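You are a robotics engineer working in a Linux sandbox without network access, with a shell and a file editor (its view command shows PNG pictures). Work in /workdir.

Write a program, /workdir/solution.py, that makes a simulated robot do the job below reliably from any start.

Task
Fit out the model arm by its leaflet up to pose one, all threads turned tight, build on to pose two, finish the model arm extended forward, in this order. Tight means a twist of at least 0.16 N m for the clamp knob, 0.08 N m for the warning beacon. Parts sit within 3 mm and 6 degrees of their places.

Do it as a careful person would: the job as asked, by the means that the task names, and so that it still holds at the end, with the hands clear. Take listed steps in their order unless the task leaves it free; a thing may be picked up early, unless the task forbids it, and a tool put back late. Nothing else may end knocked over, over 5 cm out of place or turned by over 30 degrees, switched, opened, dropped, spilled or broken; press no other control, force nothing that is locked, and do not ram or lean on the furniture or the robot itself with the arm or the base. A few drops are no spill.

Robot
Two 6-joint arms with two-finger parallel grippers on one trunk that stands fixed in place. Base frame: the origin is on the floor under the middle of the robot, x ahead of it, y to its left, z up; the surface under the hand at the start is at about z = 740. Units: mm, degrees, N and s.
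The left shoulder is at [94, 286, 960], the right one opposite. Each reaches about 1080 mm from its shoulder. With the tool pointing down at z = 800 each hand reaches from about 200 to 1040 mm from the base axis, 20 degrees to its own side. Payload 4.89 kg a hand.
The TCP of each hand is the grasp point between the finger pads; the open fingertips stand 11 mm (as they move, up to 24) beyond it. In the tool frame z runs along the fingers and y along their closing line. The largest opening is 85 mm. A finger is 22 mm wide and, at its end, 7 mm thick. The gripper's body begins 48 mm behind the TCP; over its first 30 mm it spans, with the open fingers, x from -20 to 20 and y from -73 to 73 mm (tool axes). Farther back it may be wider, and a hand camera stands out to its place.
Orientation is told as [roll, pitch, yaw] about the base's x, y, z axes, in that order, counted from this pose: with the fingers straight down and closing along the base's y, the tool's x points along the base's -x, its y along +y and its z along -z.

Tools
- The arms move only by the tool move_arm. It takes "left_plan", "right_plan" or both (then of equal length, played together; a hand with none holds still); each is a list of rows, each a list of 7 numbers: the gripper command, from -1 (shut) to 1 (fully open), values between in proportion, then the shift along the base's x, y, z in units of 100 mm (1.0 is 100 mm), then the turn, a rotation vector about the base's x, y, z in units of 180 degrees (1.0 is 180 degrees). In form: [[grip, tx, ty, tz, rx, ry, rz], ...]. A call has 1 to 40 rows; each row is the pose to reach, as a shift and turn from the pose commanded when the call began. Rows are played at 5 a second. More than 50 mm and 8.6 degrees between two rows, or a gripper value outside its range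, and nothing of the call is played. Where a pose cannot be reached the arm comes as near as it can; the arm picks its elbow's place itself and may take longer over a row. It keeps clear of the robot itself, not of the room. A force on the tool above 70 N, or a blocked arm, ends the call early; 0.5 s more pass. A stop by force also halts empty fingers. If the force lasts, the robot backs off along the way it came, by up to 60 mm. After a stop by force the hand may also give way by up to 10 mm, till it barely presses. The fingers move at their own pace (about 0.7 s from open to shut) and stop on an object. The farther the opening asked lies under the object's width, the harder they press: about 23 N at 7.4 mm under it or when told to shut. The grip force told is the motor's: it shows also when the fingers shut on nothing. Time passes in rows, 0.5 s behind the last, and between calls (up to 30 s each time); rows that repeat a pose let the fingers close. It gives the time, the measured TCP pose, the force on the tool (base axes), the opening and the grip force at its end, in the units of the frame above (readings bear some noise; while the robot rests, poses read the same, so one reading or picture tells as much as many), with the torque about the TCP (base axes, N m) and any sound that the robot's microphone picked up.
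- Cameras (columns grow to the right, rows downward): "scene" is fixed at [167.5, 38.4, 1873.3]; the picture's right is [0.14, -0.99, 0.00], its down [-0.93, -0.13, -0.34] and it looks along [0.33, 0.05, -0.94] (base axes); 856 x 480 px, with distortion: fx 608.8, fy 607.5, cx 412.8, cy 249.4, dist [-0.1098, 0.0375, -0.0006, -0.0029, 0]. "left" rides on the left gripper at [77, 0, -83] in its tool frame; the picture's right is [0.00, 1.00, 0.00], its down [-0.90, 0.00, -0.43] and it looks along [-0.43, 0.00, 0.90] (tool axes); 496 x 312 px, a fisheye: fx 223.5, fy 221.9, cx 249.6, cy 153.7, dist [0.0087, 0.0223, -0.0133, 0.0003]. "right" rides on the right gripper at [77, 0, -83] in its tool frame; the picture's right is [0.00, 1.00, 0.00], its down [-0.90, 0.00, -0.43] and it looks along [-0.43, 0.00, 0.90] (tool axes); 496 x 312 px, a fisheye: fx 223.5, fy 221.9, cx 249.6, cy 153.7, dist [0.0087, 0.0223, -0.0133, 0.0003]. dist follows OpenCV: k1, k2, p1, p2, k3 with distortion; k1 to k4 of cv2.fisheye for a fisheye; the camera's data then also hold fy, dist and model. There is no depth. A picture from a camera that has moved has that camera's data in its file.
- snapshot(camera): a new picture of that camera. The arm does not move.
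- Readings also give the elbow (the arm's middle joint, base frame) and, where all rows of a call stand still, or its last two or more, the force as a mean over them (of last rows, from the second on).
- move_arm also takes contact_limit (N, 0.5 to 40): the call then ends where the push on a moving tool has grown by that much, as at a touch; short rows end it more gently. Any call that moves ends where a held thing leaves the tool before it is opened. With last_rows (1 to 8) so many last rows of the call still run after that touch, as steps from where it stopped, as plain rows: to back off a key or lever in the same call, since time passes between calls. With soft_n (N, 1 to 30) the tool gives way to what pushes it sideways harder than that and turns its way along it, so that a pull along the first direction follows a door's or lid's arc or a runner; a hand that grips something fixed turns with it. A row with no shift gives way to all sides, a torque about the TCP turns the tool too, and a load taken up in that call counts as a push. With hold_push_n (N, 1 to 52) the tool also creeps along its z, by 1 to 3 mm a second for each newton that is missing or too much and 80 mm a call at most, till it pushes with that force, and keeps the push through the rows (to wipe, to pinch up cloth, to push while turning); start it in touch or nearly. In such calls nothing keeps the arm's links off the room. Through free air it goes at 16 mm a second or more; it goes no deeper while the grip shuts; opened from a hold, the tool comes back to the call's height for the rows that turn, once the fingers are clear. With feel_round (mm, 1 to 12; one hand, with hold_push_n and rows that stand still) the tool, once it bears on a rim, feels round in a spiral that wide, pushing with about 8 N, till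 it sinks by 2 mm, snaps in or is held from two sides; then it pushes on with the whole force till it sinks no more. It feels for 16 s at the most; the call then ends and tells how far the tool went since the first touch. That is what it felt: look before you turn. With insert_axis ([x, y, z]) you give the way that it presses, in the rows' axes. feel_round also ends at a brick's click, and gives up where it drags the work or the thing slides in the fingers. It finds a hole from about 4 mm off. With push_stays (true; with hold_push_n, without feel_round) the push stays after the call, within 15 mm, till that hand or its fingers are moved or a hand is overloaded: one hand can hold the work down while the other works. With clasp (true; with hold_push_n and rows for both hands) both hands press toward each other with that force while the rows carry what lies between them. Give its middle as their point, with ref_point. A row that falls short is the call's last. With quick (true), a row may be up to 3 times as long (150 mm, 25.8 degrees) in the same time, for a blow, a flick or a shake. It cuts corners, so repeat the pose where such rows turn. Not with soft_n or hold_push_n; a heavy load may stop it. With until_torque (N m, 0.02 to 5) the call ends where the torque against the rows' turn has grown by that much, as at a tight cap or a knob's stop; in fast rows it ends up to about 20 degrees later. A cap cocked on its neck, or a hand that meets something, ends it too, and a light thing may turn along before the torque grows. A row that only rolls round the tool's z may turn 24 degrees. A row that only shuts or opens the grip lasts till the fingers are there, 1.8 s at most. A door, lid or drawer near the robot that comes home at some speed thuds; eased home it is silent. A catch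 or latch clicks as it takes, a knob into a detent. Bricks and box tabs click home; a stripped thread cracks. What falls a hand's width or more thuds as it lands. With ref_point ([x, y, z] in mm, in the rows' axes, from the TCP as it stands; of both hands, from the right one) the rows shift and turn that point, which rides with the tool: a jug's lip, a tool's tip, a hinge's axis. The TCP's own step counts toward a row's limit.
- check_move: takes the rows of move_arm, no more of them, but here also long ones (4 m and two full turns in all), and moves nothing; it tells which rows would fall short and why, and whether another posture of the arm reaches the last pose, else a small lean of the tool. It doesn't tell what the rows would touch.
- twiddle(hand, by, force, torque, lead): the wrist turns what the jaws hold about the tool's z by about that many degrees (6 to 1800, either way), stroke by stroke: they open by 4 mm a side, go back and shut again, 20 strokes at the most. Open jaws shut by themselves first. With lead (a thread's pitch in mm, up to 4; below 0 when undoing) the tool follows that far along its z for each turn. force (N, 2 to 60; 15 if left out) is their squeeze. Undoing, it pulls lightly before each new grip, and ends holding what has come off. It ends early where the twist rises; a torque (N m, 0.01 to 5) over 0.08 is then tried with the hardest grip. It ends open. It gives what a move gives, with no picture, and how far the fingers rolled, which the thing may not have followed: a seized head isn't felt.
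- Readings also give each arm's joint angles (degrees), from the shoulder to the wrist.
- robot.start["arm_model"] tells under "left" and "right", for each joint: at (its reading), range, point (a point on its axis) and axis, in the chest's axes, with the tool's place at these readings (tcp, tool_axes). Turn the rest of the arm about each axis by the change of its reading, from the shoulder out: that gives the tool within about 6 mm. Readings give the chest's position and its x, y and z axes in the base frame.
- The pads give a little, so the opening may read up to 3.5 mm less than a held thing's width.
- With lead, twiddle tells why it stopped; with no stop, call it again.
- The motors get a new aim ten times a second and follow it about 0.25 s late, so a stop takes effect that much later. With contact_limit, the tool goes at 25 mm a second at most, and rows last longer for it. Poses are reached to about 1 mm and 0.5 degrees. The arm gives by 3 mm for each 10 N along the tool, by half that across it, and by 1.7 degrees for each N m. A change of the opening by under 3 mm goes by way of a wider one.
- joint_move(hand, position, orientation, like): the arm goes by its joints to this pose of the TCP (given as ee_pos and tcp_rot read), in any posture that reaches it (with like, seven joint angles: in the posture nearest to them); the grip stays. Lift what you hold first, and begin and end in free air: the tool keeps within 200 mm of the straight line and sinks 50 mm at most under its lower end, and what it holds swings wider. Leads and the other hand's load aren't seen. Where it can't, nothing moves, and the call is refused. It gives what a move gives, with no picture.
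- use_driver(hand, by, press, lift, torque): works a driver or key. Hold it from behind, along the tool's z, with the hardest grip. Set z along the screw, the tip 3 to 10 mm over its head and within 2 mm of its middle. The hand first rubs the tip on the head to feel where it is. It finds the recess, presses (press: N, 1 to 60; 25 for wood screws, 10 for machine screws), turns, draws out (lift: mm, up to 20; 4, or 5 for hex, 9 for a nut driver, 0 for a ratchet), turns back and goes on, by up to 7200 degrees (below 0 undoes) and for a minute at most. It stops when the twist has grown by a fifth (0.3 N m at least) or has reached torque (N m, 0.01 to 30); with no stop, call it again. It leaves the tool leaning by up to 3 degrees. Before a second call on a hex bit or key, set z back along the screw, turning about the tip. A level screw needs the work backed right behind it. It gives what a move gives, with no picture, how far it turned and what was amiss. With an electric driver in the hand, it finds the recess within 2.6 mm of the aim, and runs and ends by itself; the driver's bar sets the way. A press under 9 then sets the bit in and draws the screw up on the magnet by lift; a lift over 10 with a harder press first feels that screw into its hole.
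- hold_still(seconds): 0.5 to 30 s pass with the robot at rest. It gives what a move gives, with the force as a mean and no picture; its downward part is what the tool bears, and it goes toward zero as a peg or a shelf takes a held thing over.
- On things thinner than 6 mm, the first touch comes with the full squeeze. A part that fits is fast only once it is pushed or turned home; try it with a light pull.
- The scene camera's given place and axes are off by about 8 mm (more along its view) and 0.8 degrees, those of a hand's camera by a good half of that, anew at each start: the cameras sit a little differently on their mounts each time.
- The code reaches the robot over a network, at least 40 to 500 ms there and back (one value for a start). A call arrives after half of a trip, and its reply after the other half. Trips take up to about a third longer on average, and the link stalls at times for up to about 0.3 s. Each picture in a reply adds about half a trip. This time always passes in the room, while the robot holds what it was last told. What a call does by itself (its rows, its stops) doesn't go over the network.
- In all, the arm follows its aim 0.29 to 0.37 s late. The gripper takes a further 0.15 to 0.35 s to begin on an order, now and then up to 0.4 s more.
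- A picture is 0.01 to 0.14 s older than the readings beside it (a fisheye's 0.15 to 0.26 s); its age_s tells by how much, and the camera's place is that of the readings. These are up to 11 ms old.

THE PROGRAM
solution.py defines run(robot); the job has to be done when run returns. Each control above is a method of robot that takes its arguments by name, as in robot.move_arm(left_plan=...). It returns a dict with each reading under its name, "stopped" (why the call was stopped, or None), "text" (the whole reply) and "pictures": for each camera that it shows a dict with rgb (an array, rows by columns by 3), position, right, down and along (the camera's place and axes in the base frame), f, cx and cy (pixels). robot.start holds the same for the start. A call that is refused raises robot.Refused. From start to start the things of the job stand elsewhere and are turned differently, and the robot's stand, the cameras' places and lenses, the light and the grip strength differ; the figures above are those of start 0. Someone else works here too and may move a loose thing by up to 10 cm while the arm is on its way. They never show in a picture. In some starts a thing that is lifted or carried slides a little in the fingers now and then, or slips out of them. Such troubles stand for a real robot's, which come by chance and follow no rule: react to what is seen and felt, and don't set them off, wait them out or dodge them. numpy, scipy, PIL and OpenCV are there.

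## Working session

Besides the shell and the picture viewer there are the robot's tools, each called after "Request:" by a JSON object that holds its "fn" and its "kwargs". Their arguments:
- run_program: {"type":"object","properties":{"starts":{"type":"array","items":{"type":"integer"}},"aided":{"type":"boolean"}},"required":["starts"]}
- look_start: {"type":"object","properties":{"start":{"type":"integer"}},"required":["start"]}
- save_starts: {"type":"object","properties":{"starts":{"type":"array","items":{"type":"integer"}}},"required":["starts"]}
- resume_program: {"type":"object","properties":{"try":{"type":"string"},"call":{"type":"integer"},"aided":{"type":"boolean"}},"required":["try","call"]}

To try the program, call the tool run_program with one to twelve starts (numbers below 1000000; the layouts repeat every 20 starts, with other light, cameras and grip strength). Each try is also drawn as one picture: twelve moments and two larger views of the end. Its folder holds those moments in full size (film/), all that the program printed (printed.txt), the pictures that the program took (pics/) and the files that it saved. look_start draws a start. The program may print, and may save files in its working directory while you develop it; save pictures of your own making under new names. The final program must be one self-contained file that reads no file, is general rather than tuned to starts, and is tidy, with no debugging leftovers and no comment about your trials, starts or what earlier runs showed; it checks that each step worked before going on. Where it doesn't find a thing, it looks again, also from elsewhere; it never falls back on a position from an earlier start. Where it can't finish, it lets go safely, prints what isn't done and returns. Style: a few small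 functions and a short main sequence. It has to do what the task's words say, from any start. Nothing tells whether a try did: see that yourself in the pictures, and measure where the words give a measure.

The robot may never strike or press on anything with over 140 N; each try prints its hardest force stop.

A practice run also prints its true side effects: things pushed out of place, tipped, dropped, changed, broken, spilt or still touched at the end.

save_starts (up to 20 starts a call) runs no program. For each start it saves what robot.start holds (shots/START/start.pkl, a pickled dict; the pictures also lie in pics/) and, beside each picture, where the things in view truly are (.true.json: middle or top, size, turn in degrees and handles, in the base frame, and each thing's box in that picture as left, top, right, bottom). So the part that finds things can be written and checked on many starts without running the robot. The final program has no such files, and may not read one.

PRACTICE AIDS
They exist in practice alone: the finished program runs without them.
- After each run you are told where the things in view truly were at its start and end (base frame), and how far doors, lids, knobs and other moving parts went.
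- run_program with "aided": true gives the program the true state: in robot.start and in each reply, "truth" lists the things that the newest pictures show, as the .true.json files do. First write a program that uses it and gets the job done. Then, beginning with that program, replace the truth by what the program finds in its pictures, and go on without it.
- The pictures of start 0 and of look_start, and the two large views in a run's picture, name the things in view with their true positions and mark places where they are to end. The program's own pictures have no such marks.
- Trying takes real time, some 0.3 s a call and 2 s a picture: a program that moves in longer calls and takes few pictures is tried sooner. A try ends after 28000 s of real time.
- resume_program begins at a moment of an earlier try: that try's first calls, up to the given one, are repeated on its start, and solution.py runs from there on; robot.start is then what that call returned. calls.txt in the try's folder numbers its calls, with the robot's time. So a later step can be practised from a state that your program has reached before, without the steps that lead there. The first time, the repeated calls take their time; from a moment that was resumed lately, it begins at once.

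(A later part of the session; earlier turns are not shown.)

```bash
cd /workdir && cat src/a_geometry.py src/b_kit.py src/c_arm.py
```

```text
"""Fit out the model arm by its leaflet and its pose card. Units: mm, degrees, N."""
import copy
import functools
import itertools

import cv2
import numpy as np
from scipy.optimize import linear_sum_assignment
from scipy.spatial.transform import Rotation, Slerp


class Trouble(Exception):
    """A step did not work out."""


# ---------------------------------------------------------------- geometry

def frame(at=(0, 0, 0), turn=(0, 0, 0)):
    """A rigid transform from a position and a rotation vector."""
    pose = np.eye(4)
    pose[:3, :3] = cv2.Rodrigues(np.radians(np.array(turn, float)))[0]
    pose[:3, 3] = at
    return pose


def spin(angle):
    return frame(turn=(0, 0, angle))


def carry(pose, points):
    """Points of a frame (or of a stack of frames), told in the outer frame."""
    return np.asarray(points, float) @ np.swapaxes(pose[..., :3, :3], -1, -2) + pose[..., None, :3, 3]


def shifted(poses, offsets):
    """The poses, moved by the offsets without turning."""
    offsets = np.asarray(offsets, float)
    moves = np.zeros(offsets.shape[:-1] + (4, 4))
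    moves[..., :3, 3] = offsets
    return poses + moves


def backed(poses, distance):
    """Tool poses, drawn back along the fingers."""
    return poses @ frame((0, 0, -distance))


def unit(vectors):
    return vectors / (np.linalg.norm(vectors, axis=-1, keepdims=True) + 1e-12)


def turn_between(start, end):
    return Rotation.from_matrix(end[..., :3, :3] @ np.swapaxes(start[..., :3, :3], -1, -2)).as_rotvec(degrees=True)


def angle_between(start, end):
    return np.linalg.norm(turn_between(start, end), axis=-1)


def distance_between(start, end):
    return np.linalg.norm((end - start)[..., :3, 3], axis=-1)


def steps_between(start, end):
    """The shift and the turn from one pose to another, as six numbers."""
    return np.concatenate([(end - start)[..., :3, 3], turn_between(start, end)], -1)


def stepped(pose, step):
    return frame(pose[:3, 3] + step[:3], step[3:]) @ frame(-pose[:3, 3]) @ pose


def grid(*axes):
    """Every combination of the values along the axes."""
    return np.array(list(itertools.product(*axes)), float)


def tool_pose(at, roll=0.0, pitch=0.0, yaw=0.0):
    pose = frame(at)
    pose[:3, :3] = Rotation.from_euler("xyz", [roll, pitch, yaw], degrees=True).as_matrix() * [-1, 1, -1]
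    return pose


def circle(radius, corners=32):
    angles = np.arange(corners) * 2 * np.pi / corners
    return radius * np.c_[np.cos(angles), np.sin(angles)]


def oblong(length, width, chamfer=0.0):
    a, b = length / 2, width / 2
    half = [(a, chamfer - b), (a, b - chamfer), (a - chamfer, b), (chamfer - a, b)] if chamfer else [(a, -b), (a, b)]
    return np.r_[half, np.negative(half)]


def link_shape(near_radius, far_radius, length):
    arc = circle(1)[:17]
    return np.r_[far_radius * arc + (0, length), -near_radius * arc]


class Prism:
    """A convex solid: a polygon drawn from z = low to z = high, scaled by taper on the way."""

    def __init__(self, polygon, low, high, colour=None, pose=np.eye(4), taper=1.0):
        n = len(polygon)
        this = np.arange(n)
        after = (this + 1) % n
        self.colour = colour
        self.skin = min(0.15, (high - low) / 4)
        self.corners = carry(pose, np.r_[np.c_[polygon, np.full(n, low)], np.c_[polygon * taper, np.full(n, high)]])
        foot = self.corners[this]
        sides = unit(np.cross(self.corners[after] - foot, self.corners[this + n] - foot))
        self.normals = np.r_[sides, [-pose[:3, 2], pose[:3, 2]]]
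        self.offsets = (self.normals * self.corners[np.r_[this, 0, n]]).sum(1)
        self.edges = np.r_[np.c_[this, after], np.c_[this, after] + n, np.c_[after, after + n]]
        self.faces = np.r_[np.c_[this, np.full(n, n)], np.c_[this, np.full(n, n + 1)], np.c_[this, after]]
        self.sharp = self.normals[self.faces].prod(1).sum(1) < 0.5
        self.middle = self.corners.mean(0)
        self.radius = np.linalg.norm(self.corners - self.middle, axis=1).max()

    def distance(self, points):
        """At most the true distance of each point; below zero inside."""
        return (points @ self.normals.T - self.offsets).max(-1)

    def entry(self, eye, points):
        """What share of the way from the eye to each point lies before this solid; infinite where it is missed."""
        rate = (points - eye) @ self.normals.T
        meet = (self.offsets - self.skin - self.normals @ eye) / np.where(rate == 0, 1e-9, rate)
        enter = np.where(rate < 0, meet, -np.inf).max(1)
        leave = np.where(rate >= 0, meet, np.inf).min(1)
        return np.where((enter < leave) & (leave > 0), enter, np.inf)

    def outline(self, eye, spacing):
        """Points along the edges that show to the eye, and the edges' directions."""
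        facing = (self.normals @ eye > self.offsets)[self.faces]
        shown = (facing[:, 0] != facing[:, 1]) | (facing.all(1) & self.sharp)
        starts, ends = self.corners[self.edges[shown].T]
        marks = np.r_[0, np.cumsum(np.linalg.norm(ends - starts, axis=1))]
        along = np.arange(spacing / 2, marks[-1], spacing)
        edge = np.searchsorted(marks, along) - 1
        directions = unit(ends - starts)[edge]
        return starts[edge] + directions * (along - marks[edge])[:, None], directions


def entries(bodies, eye, points):
    """Prism.entry for each solid of the bodies, which are pairs of a pose and its solids; row 0 is for no solid."""
    shares = np.full((1 + sum(len(solids) for _, solids in bodies), len(points)), np.inf)
    rows = iter(shares[1:])
    for pose, solids in bodies:
        local = carry(np.linalg.inv(pose), np.r_[[eye], points])
        rays = unit(local[1:] - local[0])
        for solid, row in zip(solids, rows):
            towards = solid.middle - local[0]
            near = towards @ towards - (rays @ towards) ** 2 < solid.radius ** 2
            if near.any():
                row[near] = solid.entry(local[0], local[1:][near])
    return shares


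def hidden(bodies, eye, points):
    return entries(bodies, eye, points).min(0) < 1
# ---------------------------------------------------------------- the kit

ACROSS = np.array([[0, 0, 1, 0], [1, 0, 0, 0], [0, 1, 0, 0], [0, 0, 0, 1.0]])  # z along a hinge, y along its link
FRONT = (0, -90, 0)  # turns z out of a link's front face


def motor(width, chamfer, colour, length=34, shaft=0, peg=0):
    shape = oblong(width, width, chamfer)
    solids = [Prism(shape, 0, 7, "steel"), Prism(shape, 7, length - 8.5, "black"),
              Prism(shape, length - 8.5, length, colour)]
    solids += [Prism(oblong(shaft, shaft), -10, 0, "steel")] if shaft else []
    return solids + ([Prism(circle(peg), length, length + 8, "steel")] if peg else [])


def bore(shape, colour):
    """The mouth of the hole in a part's underside."""
    return Prism(shape, -0.05, 0, colour)


def model_hand():
    solids = [Prism(oblong(41.5, 25.5), 0, 23, "black")]
    for side in (-1, 1):
        solids += [Prism(oblong(12, 16), 23, 28, "steel", frame((13 * side, 0, 0))),
                   Prism(oblong(6, 11.5), 28, 46, "steel", frame((11 * side, 0, 0)))]
    return solids


def socket(face, height, ring, width):
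    pose = frame((0, 0, height)) @ ACROSS
    return [Prism(shape, face - 0.05, face, "steel", pose) for shape in (circle(ring), oblong(width, width))]


# Each link's solids. The base's origin is on the table under the waist; forward is its -y.
LINKS = {
    "base": [Prism(oblong(130, 270), 0, 7.6, "grey", frame((0, 25, 0))),
             Prism(circle(32), 8, 46, "black"),
             Prism(oblong(38, 88), 8, 27.5, "black", frame((0, 44, 0))),
             Prism(oblong(10, 10), 28, 38, "steel", frame((0, 66, 0))),
             Prism(circle(12), 8, 20, "black", frame((25, 128, 0))),
             Prism(circle(4.2), 20, 29.5, "steel", frame((25, 128, 0))),
             Prism(circle(16), 8, 20, "yellow", frame((43, -72, 0))),
             Prism(circle(4.6), 20, 28, "black", frame((43, -72, 0))),
             Prism(circle(4), 8, 20, None, frame((-46, 138, 0))),
             Prism(circle(4), 8, 20, None, frame((-46, -88, 0)))],
    "waist": [Prism(circle(36), 46, 58, "beige"),
              Prism(circle(26), -34, -17, "beige", frame((0, 0, 90)) @ ACROSS),
              Prism(oblong(10, 40), 58, 90, None, frame((-22, 0, 0)))] + socket(-34, 90, 15, 12),
    "shoulder": [Prism(link_shape(24.7, 21.9, 90), -15, 5, "beige", ACROSS)] + socket(-15, 90, 12.8, 10),
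    "elbow": [Prism(link_shape(20.5, 17, 85), 6.2, 23.6, "beige", ACROSS)] + socket(6.2, 85, 9.7, 8),
    "wrist": [Prism(circle(18), 22, 30, "steel", frame((15, 0, 0))),
              Prism(circle(5.5), 30, 37.7, "steel", frame((15, 0, 0))),
              Prism(link_shape(14, 12, 14), 25, 33, None, ACROSS)],
}
# Each joint's place on the link before it, and its axis.
JOINTS = {"waist": ((0, 0, 0), (0, 0, 1)), "shoulder": ((0, 0, 90), (1, 0, 0)),
          "elbow": ((0, 0, 90), (1, 0, 0)), "wrist": ((0, 0, 85), (1, 0, 0))}
TRUNK = [Prism(oblong(340, 1000), 0, 1000)]
CELL = 4.0  # of the map of the table
NEAR_ENOUGH = 6.0  # for a joint; the pose card allows 10 degrees
START_POSE = {"waist": -30.0, "shoulder": 0.0, "elbow": 0.0, "wrist": 0.0}


class Part:
    """A loose part. Its origin is the middle of the face that it sits on; it goes home along -z."""

    def __init__(self, name, solids, colour, middle, folds, link, seat, depth, torque=None, tilts=(0, 90, 180)):
        self.name, self.solids, self.colour = name, solids, colour
        self.middle = middle  # the height at which it is gripped
        self.folds = folds  # how many turns about z look alike; 0 if all do
        self.link, self.seat = link, seat
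        self.depth = depth  # how far it slides or screws till it is home
        self.torque = torque  # the twist that makes a threaded part tight
        self.corners = np.concatenate([solid.corners for solid in solids])
        self.centre = (self.corners.min(0) + self.corners.max(0)) / 2
        self.round = len(solids[0].corners) > 16
        self.plain = self.round and len(solids) == 2  # just a cylinder with a bore
        # The ways that it can lie on a table, the usual one first.
        turns = [frame(turn=(0, tilt, 0)) for tilt in tilts] + [frame(turn=(90, 0, 0))] * (folds == 2)
        self.rests = [self.resting(turn, 0.0) for turn in turns]
        self.pose = None  # while it is loose, if it is known
        self.fitted = False
        self.perched = False  # on its seat, but not fast
        self.dropped = False  # so that it may lie any way up
        self.not_at = []  # where a close look didn't show it
        self.misses = 0  # how often it would not go on
        self.moves = 0  # how often it was laid down

    @property
    def place(self):
        return carry(self.pose, [self.centre])[0]

    def width(self, direction=(0, 1, 0)):
        return np.ptp(self.corners @ np.transpose(direction), axis=0)

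    def alike(self):
        """The turns about z that leave the part's shape as it is."""
        return np.array([spin(angle) for angle in range(0, 360, 360 // self.folds if self.folds else 15)])

    def headings(self, rest, point):
        """The poses that differ when the part lies so with that point of it over the origin."""
        rest = frame(-carry(rest, [point])[0] * (1, 1, 0)) @ rest
        full = 360 if abs(rest[2, 2]) < 0.99 else 360 // self.folds if self.folds else 1
        return np.array([spin(yaw) @ rest for yaw in range(0, full, 15)])

    def foot(self, pose):
        return carry(pose, self.corners)[:, 2].min()

    def resting(self, pose, floor):
        """The pose, lowered or raised till the part lies on the floor."""
        return frame((0, 0, floor - self.foot(pose))) @ pose


def make_parts():
    knob = [Prism(circle(14), 0, 20, "black"), bore(circle(4.5), "black")]
    red = motor(35, 4, "red", 36) + [bore(oblong(11, 11), "steel")]
    stop = [Prism(circle(13), 0, 12, "red"), Prism(circle(16.8), 12, 19, "red"),
            Prism(circle(16.8), 19, 24, "red", taper=0.65), bore(circle(5), "red")]
    beacon = [Prism(circle(14.2), 0, 14.5, "black"), Prism(circle(13.5), 14.5, 34, "orange"),
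              Prism(circle(13.5), 34, 41, "orange", taper=0.6)]
    white = [Prism(circle(16), 0, 14.5, "light"), bore(circle(5.5), "light")]
    orange = [Prism(circle(13), 0, 14.5, "orange"), bore(circle(5.5), "orange")]
    sensor = [Prism(circle(17.9), 0, 16, "purple"), Prism(oblong(10, 10), 16, 24, "steel"), bore(circle(6), "purple")]
    parts = [
        Part("rear clamp knob", knob, "black", 14, 0, "base", frame((-46, 138, 8)), 12, torque=0.22),
        Part("front clamp knob", knob, "black", 14, 0, "base", frame((-46, -88, 8)), 12, torque=0.22),
        Part("red motor", red, "red", 18, 4, "base", frame((0, 66, 28)), 10),
        Part("stop button", stop, "red", 15, 0, "base", frame((43, -72, 20)), 8, tilts=(0, 75, 180)),
        Part("warning beacon", beacon, "orange", 21, 0, "base", frame((25, 128, 20)), 9.5, torque=0.13),
        Part("yellow motor", motor(35, 4, "yellow", shaft=10.2, peg=5), "yellow", 24, 4,
             "waist", frame((-34, 0, 90), FRONT), 10, tilts=(90, 180, 0, 147, 39)),
        Part("white encoder", white, "light", 8, 0, "waist", frame((-68, 0, 90), FRONT), 8),
        Part("green motor", motor(28, 3.2, "green", shaft=8.2, peg=5), "green", 24, 4,
             "shoulder", frame((-15, 0, 90), FRONT), 10, tilts=(90, 180, 0, 140)),
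        Part("orange encoder", orange, "orange", 8, 0, "shoulder", frame((-49, 0, 90), FRONT), 8),
        Part("blue motor", motor(20, 2.5, "blue", shaft=6.3), "blue", 27, 4,
             "elbow", frame((6, 0, 85), FRONT), 10, tilts=(90, 180, 0)),
        Part("force sensor", sensor, "purple", 8, 4, "wrist", frame((15, 0, 30)), 8, tilts=(0, 90, 150, 180)),
        Part("model hand", model_hand(), "black", 12, 2, "wrist", frame((15, 0, 46)), 8),
    ]
    return {part.name: part for part in parts}


class World:
    """What is known of the bench: the model, its parts and whatever else stands there."""

    def __init__(self, table):
        self.base = frame((0, 0, table))
        self.angles = dict(START_POSE)
        self.parts = make_parts()
        self.apart = np.full((1, 1), 1000.0)  # for each cell of the table, how far it is from any clutter

    @property
    def table(self):
        return self.base[2, 3]

    def links(self, base=None, **angles):
        """Each link's pose, optionally for another place of the base or other joint angles."""
        pose = self.base if base is None else base
        poses = {"base": pose}
        for name, (at, axis) in JOINTS.items():
            poses[name] = pose = pose @ frame(at, np.multiply(axis, angles.get(name, self.angles[name])))
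        return poses

    def seat(self, part):
        return self.links()[part.link] @ part.seat

    def model(self, base=None, beyond="base", **angles):
        """The model from a link outward, with what is fitted to it, as bodies."""
        links = self.links(base, **angles)
        names = list(LINKS)[list(LINKS).index(beyond):]
        parts = [part for part in self.parts.values() if part.fitted and part.link in names]
        return [(links[name], LINKS[name]) for name in names] + [(links[p.link] @ p.seat, p.solids) for p in parts]

    def loose(self):
        return [part for part in self.parts.values() if not part.fitted]

    def lying(self, *but):
        """The loose parts whose places are known, but for these."""
        return [part for part in self.loose() if part.pose is not None and part not in but]

    def bodies(self, *but, **angles):
        return self.model(**angles) + [(part.pose, part.solids) for part in self.lying(*but)] + [(np.eye(4), TRUNK)]

    def in_the_lane(self):
        """The loose parts that the model would hang over when it reaches forward."""
        places = {part: carry(np.linalg.inv(self.base), [part.place])[0] for part in self.lying() if not part.perched}
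        return [part for part, (x, y, _) in places.items() if abs(x) < 85 and -295 < y < 0]

    def free_spot(self, part):
        """A roomy place on the table in front of the model."""
        spots = carry(self.base, [(x, y, 0) for x in range(-280, -130, 20) for y in range(-200, 201, 20)])
        others = [other.place for other in self.lying(part)]
        apart = np.linalg.norm(spots[:, None] - [*others, self.base[:3, 3]], axis=2).min(1)
        return spots[np.argmax(np.minimum(apart, 130) - 0.1 * np.linalg.norm(spots - spots.mean(0), axis=1))]

    def floor(self, point):
        """The height of what a thing at this place lies on: the table or the base's plate."""
        local = carry(np.linalg.inv(self.base), [point]) * (1, 1, 0) + (0, 0, 4)
        return self.table + 8.0 * (LINKS["base"][0].distance(local)[0] < 0)

    def from_clutter(self, points):
        cells = np.rint((points[..., :2] + (0, 900)) / CELL).astype(int).clip(0, np.subtract(self.apart.shape, 1))
        return self.apart[cells[..., 0], cells[..., 1]]

    def is_free(self, point):
        """Whether a loose part may lie there: on the bench round the model, not in clutter or in the model itself."""
        local = carry(np.linalg.inv(self.base), [point])
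        return (point[0] > 200 and np.linalg.norm(local) < 640 and self.from_clutter(point) > 0
                and min(solid.distance(local * (1, 1, 0) + (0, 0, 14))[0] for solid in LINKS["base"]) > 5)

    def room(self, balls, bodies):
        """How much room each ball has, up to 30 mm. Clutter is taken to rise steeply, like a leaning card."""
        centres, radii = balls[..., :3].reshape(-1, 3), balls[..., 3].ravel()
        heights = centres[:, 2] - self.table
        over_clutter = np.maximum(0.9 * self.from_clutter(centres) + 0.42 * heights, heights - 290)
        left = np.minimum(np.minimum(heights, over_clutter) - radii, 30.0)
        for pose, solids in bodies:
            middles = carry(pose, [solid.middle for solid in solids])
            reach = max(np.linalg.norm(middle - middles[0]) + solid.radius for middle, solid in zip(middles, solids))
            near = np.flatnonzero(np.linalg.norm(centres - middles[0], axis=1) - radii < reach + left)
            local = carry(np.linalg.inv(pose), centres[near])
            for solid in solids:
                beyond = np.linalg.norm(local - solid.middle, axis=1) - solid.radius - radii[near]
                close = beyond < left[near]
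                gaps = np.maximum(solid.distance(local[close]) - radii[near[close]], beyond[close])
                left[near[close]] = np.minimum(left[near[close]], gaps)
        return left.reshape(balls.shape[:-1])


# ---------------------------------------------------------------- the robot's arms

UPPER_ARM, FOREARM, WRIST_ASIDE, WRIST_STEP, TOOL_LENGTH = 425.0, 392.0, 134.0, 100.0, 242.0
CAMERA_MOUNT = np.array([[0, -0.9027, -0.4302, 77], [1, 0, 0, 0], [0, -0.4302, 0.9027, -83], [0, 0, 0, 1]])
WIDEST = 85.0


def fingertip(gap):
    """How far the fingertips stand beyond the TCP."""
    return np.sqrt(57.0 ** 2 - (gap / 2 - 5) ** 2) - 32.3


def gripper_balls(gap):
    """The gripper and its camera as balls (x, y, z, radius) in the tool frame, with the room that they need."""
    tip, inner = fingertip(gap), gap / 2
    balls = [(0, 0, -112, 48), (0, 0, -145, 50), (0, 0, -180, 55), (0, 0, -68, 24),
             (82, 0, -95, 31), (55, 0, -118, 22)]
    for side in (-1, 1):
        balls += [(x, side * (inner + y), tip - z, 1.2) for x in (-11, 0, 11) for y in (0, 7) for z in (0, 8, 16)]
        balls += [(x, side * y, z, radius) for x in (-1, 1) for x, y, z, radius in (
            (5 * x, inner + 8, tip - 25, 8), (4 * x, inner + 14, tip - 38, 11), (10 * x, inner + 9, tip - 45, 10),
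            (5 * x, inner + 24, tip - 51, 10), (10 * x, inner / 2 + 10, -48, 11))]
        balls += [(0, side * (inner / 2 + 43), tip / 2 - 63, 15), (0, side * 59, -64 - gap / 4, 15),
                  (0, side * 30, -72, 25)]
    return np.array(balls, float)


def gripper_solids(gap):
    """What of the gripper stands in its own camera's view."""
    tip, inner = fingertip(gap), gap / 2
    solids = [Prism(oblong(44, 170), -100, -50)]
    for side in (-1, 1):
        solids += [Prism(oblong(25, 16), tip - 40, tip + 2, None, frame((0, side * (inner + 7), 0))),
                   Prism(oblong(42, 70 - inner), -55, tip - 32, None, frame((0, side * (37 + inner / 2), 0)))]
    return solids


class Kinematics:
    """One arm's joints and links for given tool poses, with the elbow up."""

    def __init__(self, side, start):
        model = start["arm_model"][side]
        self.sign = 1.0 if side == "left" else -1.0
        self.shoulder = np.add(start["chest position"], model["point"][0])
        self.limits = np.delete(model["range"], 2, axis=0)

    def axes(self, at, along):
        """The wrist's centre from the shoulder, and the axes: ahead, aside and of the wrist's middle joint."""
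        wrist = at - TOOL_LENGTH * along - self.shoulder
        swing = np.arcsin(np.minimum(WRIST_ASIDE / np.hypot(wrist[:, 0], wrist[:, 1]), 1))
        heading = np.arctan2(wrist[:, 1], wrist[:, 0]) + self.sign * swing
        ahead = np.c_[np.cos(heading), np.sin(heading), np.zeros(len(at))]
        aside = np.cross((0, 0, 1), ahead)
        return wrist, ahead, aside, unit(np.cross(along, aside))

    def solve(self, poses):
        """The six joint angles for each pose (not a number out of reach), and the links as balls."""
        across, along = poses[:, :3, 0], poses[:, :3, 2]
        wrist, ahead, aside, middle = self.axes(poses[:, :3, 3], along)
        end = wrist - WRIST_STEP * middle
        out, up = (end * ahead).sum(1), end[:, 2]
        cosine = (out ** 2 + up ** 2 - UPPER_ARM ** 2 - FOREARM ** 2) / (2 * UPPER_ARM * FOREARM)
        bend = np.arccos(np.where(abs(cosine) < 1, cosine, np.nan))
        lean = np.arctan2(out, up) - np.arctan2(FOREARM * np.sin(bend), UPPER_ARM + FOREARM * np.cos(bend))
        joints = np.degrees(np.c_[
            -self.sign * np.arctan2(ahead[:, 1], ahead[:, 0]), lean, bend,
            lean + bend + np.arctan2(middle[:, 2], (middle * ahead).sum(1)),
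            np.arccos(np.clip(-self.sign * (along * aside).sum(1), -1, 1)),
            self.sign * np.arctan2((across * np.cross(along, middle)).sum(1), -(across * middle).sum(1))])
        elbow = UPPER_ARM * (np.sin(lean)[:, None] * ahead + np.cos(lean)[:, None] * (0, 0, 1))
        outward = self.sign * aside
        forearm_end = end + 127 * outward
        centres = [wrist + k * along for k in (-25, 25)] + [end + k * middle for k in (-25, 15, 55)]
        centres += [end + k * outward for k in (45, 90, 150)]
        centres += [forearm_end + k * (elbow - forearm_end) for k in (0, 0.15, 0.3, 0.5)]
        centres = np.nan_to_num(np.stack(centres, 1)) + self.shoulder
        return joints, np.concatenate([centres, np.full(centres.shape[:2] + (1,), 60.0)], 2)

    def slack(self, joints):
        """How many degrees the joints stay within their ranges, and away from a stretched elbow or wrist."""
        low = np.maximum(self.limits[:, 0], (-180, -180, 14, -180, 22, -180)) + 4
        high = np.minimum(self.limits[:, 1], (180, 180, 160, 270, 158, 180)) - 4
        return np.nan_to_num(np.minimum(joints - low, high - joints).min(1), nan=-100.0)

    def sweep(self, start, end, step=25.0, turn=5.0):
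        """Tool poses along a straight line, rolling the way that the last joint can."""
        rolls = self.solve(np.array([start, end]))[0][:, 5] * self.sign
        tilt = np.degrees(np.arccos(np.clip(start[:3, 2] @ end[:3, 2], -1, 1)))
        length = np.linalg.norm(end[:3, 3] - start[:3, 3])
        count = int(max(length / step, (tilt + abs(rolls[1] - rolls[0])) / turn + length / 100)) + 1
        share = np.arange(1, count + 1)[:, None] / count
        at = start[:3, 3] + share * (end[:3, 3] - start[:3, 3])
        along = unit(start[:3, 2] + share * (end[:3, 2] - start[:3, 2]))
        middle = self.axes(at, along)[3]
        roll = np.radians(rolls[0] + share * (rolls[1] - rolls[0]))
        across = np.sin(roll) * np.cross(along, middle) - np.cos(roll) * middle
        poses = np.tile(np.eye(4), (count, 1, 1))
        poses[:, :3] = np.stack([across, np.cross(along, across), along, at], 2)
        return poses
```

```bash
cd /workdir && cat src/d_seeing.py src/d_spot.py
```

```text
# ---------------------------------------------------------------- pictures

MAT = np.array([0.85, 1.0, 0.9])  # the mat's colour in white light
COLOURS = ("unseen", "mat", "black", "light", "red", "orange", "yellow", "green", "blue", "purple")


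class Camera:
    """A hand's fisheye: its lens, and what has been learned of its mount and its colour cast."""

    def __init__(self, picture):
        self.focal = np.array([picture["f"], picture["fy"]])
        self.centre = np.array([picture["cx"], picture["cy"]])
        self.bend = np.r_[picture["dist"][::-1], 1.0]
        rows, columns = picture["rgb"].shape[:2]
        self.pixels = np.dstack(np.meshgrid(np.arange(columns), np.arange(rows)))
        offsets = (self.pixels - self.centre) / self.focal
        angle = bent = np.linalg.norm(offsets, axis=2, keepdims=True)
        for _ in range(8):
            angle = bent / np.polyval(self.bend, angle ** 2)
        self.rays = np.dstack([unit(offsets) * np.sin(angle), np.cos(angle)])
        self.lit = bent[..., 0] < 1.02
        self.lit[[0, 1, -2, -1]] = self.lit[:, [0, 1, -2, -1]] = False
        self.mount, self.shift = np.zeros(6), np.zeros(3)
        self.white = None

    def project(self, local):
        aside = np.hypot(local[..., :1], local[..., 1:2]) + 1e-9
        angle = np.arctan2(aside, local[..., 2:])
        return local[..., :2] / aside * angle * np.polyval(self.bend, angle ** 2) * self.focal + self.centre

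    def pose(self, told, mount=None, shift=None):
        """The true pose for a pose that a picture tells."""
        mount = self.mount if mount is None else mount
        return frame(self.shift if shift is None else shift) @ told @ frame(mount[:3], mount[3:])


class View:
    """One picture of a hand's camera."""

    def __init__(self, picture, camera, gap):
        self.camera, self.gap = camera, gap
        self.rgb = picture["rgb"].astype(np.float32)
        axes = Rotation.from_matrix(np.c_[picture["right"], picture["down"], picture["along"]])
        self.told = frame(picture["position"], axes.as_rotvec(degrees=True))
        self.trial = None
        self.load = []  # what is held and hides the things behind it

    @property
    def pose(self):
        return self.camera.pose(self.told) if self.trial is None else self.trial

    def moved(self, pose):
        """The same picture, supposed to be taken from that pose."""
        view = copy.copy(self)
        view.trial = pose
        return view

    @property
    def eye(self):
        return self.pose[:3, 3]

    @property
    def tool(self):
        return frame(self.camera.shift) @ self.told @ np.linalg.inv(CAMERA_MOUNT)

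    @property
    def gripper(self):
        return [(self.tool, gripper_solids(self.gap)), *self.load]

    def project(self, points, pose=None):
        pose = self.pose if pose is None else pose
        return self.camera.project((points - pose[:3, 3]) @ pose[:3, :3])

    def pick_out(self, image, points):
        """What an image of this view holds where the points show; its border stands for all outside."""
        pixels = np.rint(self.project(points)).astype(int)
        return image[pixels[..., 1].clip(0, image.shape[0] - 1), pixels[..., 0].clip(0, image.shape[1] - 1)]

    def on_level(self, pixels, height):
        """Where the rays of the pixels meet a level plane."""
        pixels = np.rint(pixels).astype(int)
        rays = self.camera.rays[pixels[..., 1], pixels[..., 0]] @ self.pose[:3, :3].T
        return self.eye + rays * ((height - self.eye[2]) / np.minimum(rays[..., 2:], -0.01))

    def free(self):
        """The pixels that show the room, not the gripper or the lens's rim."""
        rays = self.camera.rays[::2, ::2]
        covered = hidden(self.gripper, self.eye, carry(self.pose, 300 * rays.reshape(-1, 3))).reshape(rays.shape[:2])
        return self.camera.lit & (cv2.resize(covered.astype(np.uint8), self.camera.lit.shape[::-1]) == 0)

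    def colours(self):
        """Each pixel's index in COLOURS. A camera's first view, mostly of the mat, sets its white."""
        if self.camera.white is None:
            below = self.camera.rays @ self.pose[2, :3] < -0.8
            self.camera.white = MAT / np.median(self.rgb[self.free & below], axis=0)
        rgb = (cv2.GaussianBlur(self.rgb, (0, 0), 0.6) * self.camera.white).astype(np.float32)
        hue, saturation, value = cv2.split(cv2.cvtColor(rgb, cv2.COLOR_RGB2HSV))
        greenish = rgb @ (-0.5, 1, -0.5) > 0.09 * rgb.mean(2)
        mat = greenish & (hue > 85) & (hue < 190) & (saturation < 0.33) & (value > 0.3)
        if (mat & self.free).mean() > 0.05:
            value = value / np.median(value[mat & self.free])
        strong = (saturation > 0.33) & (value > 0.22)
        tints = 4 + np.digitize((hue + 30) % 360 - 30, (14, 39, 90, 180, 245))
        return np.select([~self.free, strong, mat, value < 0.63], [0, tints, 1, 2], 3).astype(np.uint8)

    def blobs(self, colour):
        """The middle and the size in pixels of each patch of a colour."""
        stats, middles = cv2.connectedComponentsWithStats((self.colours == COLOURS.index(colour)).astype(np.uint8))[2:]
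        return middles[1:], stats[1:, cv2.CC_STAT_AREA]
# ---------------------------------------------------------------- finding things by their colours

def likeness(expected):
    """How well each of COLOURS agrees with what a surface is expected to show."""
    agrees = {"around": {"mat": 1.0, "light": 0.6, "black": 0.3}, "black": {"black": 1.0, "light": 0.2},
              "light": {"light": 1.0, "black": 0.3}, "steel": {"light": 1.0, "black": 0.6, "mat": 0.4},
              "grey": {"light": 1.0}, "beige": {"light": 1.0, "yellow": 0.5}}.get(expected, {expected: 1.0})
    return np.array([agrees.get(colour, 0.0) for colour in COLOURS])


def sketch(bodies, eye, cells):
    """Dots on the bodies as the eye sees them, and in a ring round them, by their expected colour."""
    corners = np.concatenate([carry(pose, solid.corners) for pose, solids in bodies for solid in solids])
    middle = (corners.min(0) + corners.max(0)) / 2
    radius = np.linalg.norm(corners - middle, axis=1).max()
    across = np.linalg.svd([middle - eye])[2][1:]
    steps = np.linspace(-1, 1, cells) * radius * (1 + 10 / cells)
    dots = middle + np.dstack(np.meshgrid(steps, steps)).reshape(-1, 2) @ across
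    shares = entries(bodies, eye, dots)
    colours = np.array([None] + [solid.colour for _, solids in bodies for solid in solids])[shares.argmin(0)]
    hit = np.isfinite(shares.min(0))
    dots[hit] = eye + shares.min(0)[hit, None] * (dots[hit] - eye)
    grids = {colour: (colours == colour).reshape(cells, cells).astype(np.uint8) for colour in set(colours) - {None}}
    depths = {colour: cv2.distanceTransform(grid, cv2.DIST_L2, 3).ravel() for colour, grid in grids.items()}
    sketched = {colour: dots[depth > min(1.5, depth.max() - 0.5)] for colour, depth in depths.items()}
    apart = cv2.distanceTransform((~hit).reshape(cells, cells).astype(np.uint8), cv2.DIST_L2, 3).ravel()
    return {**sketched, "around": dots[(apart > 2.5) & (apart < 4.2)]}


def match(views, bodies, shifts, others=(), cells=30):
    """For each shift of the bodies, how well the views' colours agree with them, from 0 to 1."""
    agreed, seen, shown = {}, {}, 0.0
    for view in views:
        sketched = sketch(bodies, view.eye, cells)
        for colour, dots in sketched.items():
            open_dots = dots[~hidden(others, view.eye, dots)]
            found = view.pick_out(view.colours, open_dots + shifts[:, None])
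            agreed[colour] = agreed.get(colour, 0) + likeness(colour)[found].sum(1)
            seen[colour] = seen.get(colour, 0) + (found > 0).sum(1)
            shown = shown + (found > 0).sum(1) / sum(map(len, sketched.values()))
    weights = np.array([np.sqrt(count + 1) for count in seen.values()])
    means = np.array([agreed[colour] / (count + 1) for colour, count in seen.items()])
    return np.exp((weights * np.log(0.95 * means + 0.05)).sum(0) / weights.sum(0)) * np.minimum(shown / 0.7, 1)


def best_match(views, place, poses, reach, others=(), cells=30):
    """Of the poses, shifted level by up to reach, the one where place(pose) agrees best: its score and it."""
    steps = np.linspace(-reach, reach, 7)
    shifts = grid(steps, steps, [0])
    scores = np.array([match(views, place(pose), shifts, others, cells) for pose in poses])
    which, shift = np.unravel_index(scores.argmax(), scores.shape)
    return scores.max(), frame(shifts[shift]) @ poses[which]


def patches(views, colour, height, size):
    """Places at a height where a view shows a patch of the colour, about that many mm across."""
    found = []
    for view in views:
        middles, areas = view.blobs(colour)
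        points = view.on_level(middles, height)
        distances = np.linalg.norm(points - view.eye, axis=1)
        across = np.sqrt(areas) * distances / view.camera.focal[0]
        keep = (areas > 5) & (across > 0.25 * size) & (across < 2 * size) & (distances < 700)
        found += zip(distances[keep], points[keep])
    places = []
    for _, point in sorted(found, key=lambda pair: pair[0]):
        if all(np.linalg.norm(point - place) > 12 for place in places):
            places.append(point)
    return places


def views_of(views, point, others=(), count=3):
    """The nearest views that show the point."""
    showing = [view for view in views
               if view.pick_out(view.free, point) and not hidden(others, view.eye, point[None])[0]]
    return sorted(showing, key=lambda view: np.linalg.norm(view.eye - point))[:count]


def spot_base(world, views):
    """The base's pose, starting from the yellow collar of the stop button; None if it doesn't show."""
    collar = next(solid for solid in LINKS["base"] if solid.colour == "yellow").middle
    found = [(0.0, None)]
    for point in patches(views, "yellow", world.table + collar[2], 30):
        poses = [frame(point) @ spin(yaw) @ frame(-collar) for yaw in range(-20, 21, 10)]
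        near = views_of(views, poses[2][:3, 3])
        if near and match(near[:1], [(poses[2], LINKS["base"])], np.zeros((1, 3)))[0] > 0.25:
            found.append(best_match(near, world.model, poses, 12, cells=50))
    score, pose = max(found, key=lambda pair: pair[0])
    return pose if score > 0.6 else None


def part_candidates(world, part, views):
    """Each place where the part may lie, as a score and a pose."""
    model = world.model()
    mark = next(solid for solid in part.solids if solid.colour == part.colour).middle
    found = []
    for rank, rest in enumerate(part.rests if part.dropped else part.rests[:1]):
        for point in patches(views, part.colour, world.table + carry(rest, [mark])[0, 2], part.width()):
            near = views_of(views, point, model)
            if near and world.is_free(point):
                poses = frame((*point[:2], world.floor(point))) @ part.headings(rest, mark)
                score, pose = best_match(near, lambda pose: [(pose, part.solids)], poses, 9, model)
                doubts = sum(np.linalg.norm(point - place) < 35 for place in part.not_at)
                found.append((score - 0.02 * bool(rank) - 0.08 * doubts, pose))
    return found


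def spot_parts(world, views):
    """Share the places out among the loose parts so that all agree best; a part that doesn't show gets none."""
    parts, places, offers = world.loose(), [], {}
    found = [(score, index, pose) for index, part in enumerate(parts)
             for score, pose in part_candidates(world, part, views) if score > 0.55]
    for score, index, pose in sorted(found, key=lambda entry: -entry[0]):
        centre = carry(pose, [parts[index].centre])[0, :2]
        place = next((k for k, other in enumerate(places) if np.linalg.norm(centre - other) < 22), len(places))
        places += [centre] * (place == len(places))
        offers.setdefault((index, place), (score, pose))
    gains = np.zeros((len(parts), len(places) + len(parts)))
    for pair, (score, _) in offers.items():
        gains[pair] = score - 0.55
    for index, place in zip(*linear_sum_assignment(gains, maximize=True)):
        parts[index].pose = offers.get((index, place), (0, None))[1]


def map_clutter(world, views):
    """Mark as clutter every wide patch of the table where the views don't show the mat."""
    x, y = np.meshgrid(np.arange(0, 1400, CELL), np.arange(-900, 900, CELL), indexing="ij")
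    cells = np.c_[x.ravel(), y.ravel(), np.full(x.size, world.table)]
    shown = np.array([view.pick_out(view.colours, cells) * ~hidden(world.model(), view.eye, cells) for view in views])
    mat = (shown == COLOURS.index("mat")).sum(0) > 0.6 * (shown > 0).sum(0)
    plate = LINKS["base"][0].distance(carry(np.linalg.inv(world.base), cells)) < 25
    covered = (cv2.blur(1.0 * (~mat & ~plate).reshape(x.shape) * (x > 330), (9, 9)) > 0.5).astype(np.uint8)
    covered = cv2.morphologyEx(covered, cv2.MORPH_OPEN, np.ones((19, 19)))
    world.apart = CELL * (cv2.distanceTransform(1 - covered, cv2.DIST_L2, 5)
                          - cv2.distanceTransform(covered, cv2.DIST_L2, 5))
```

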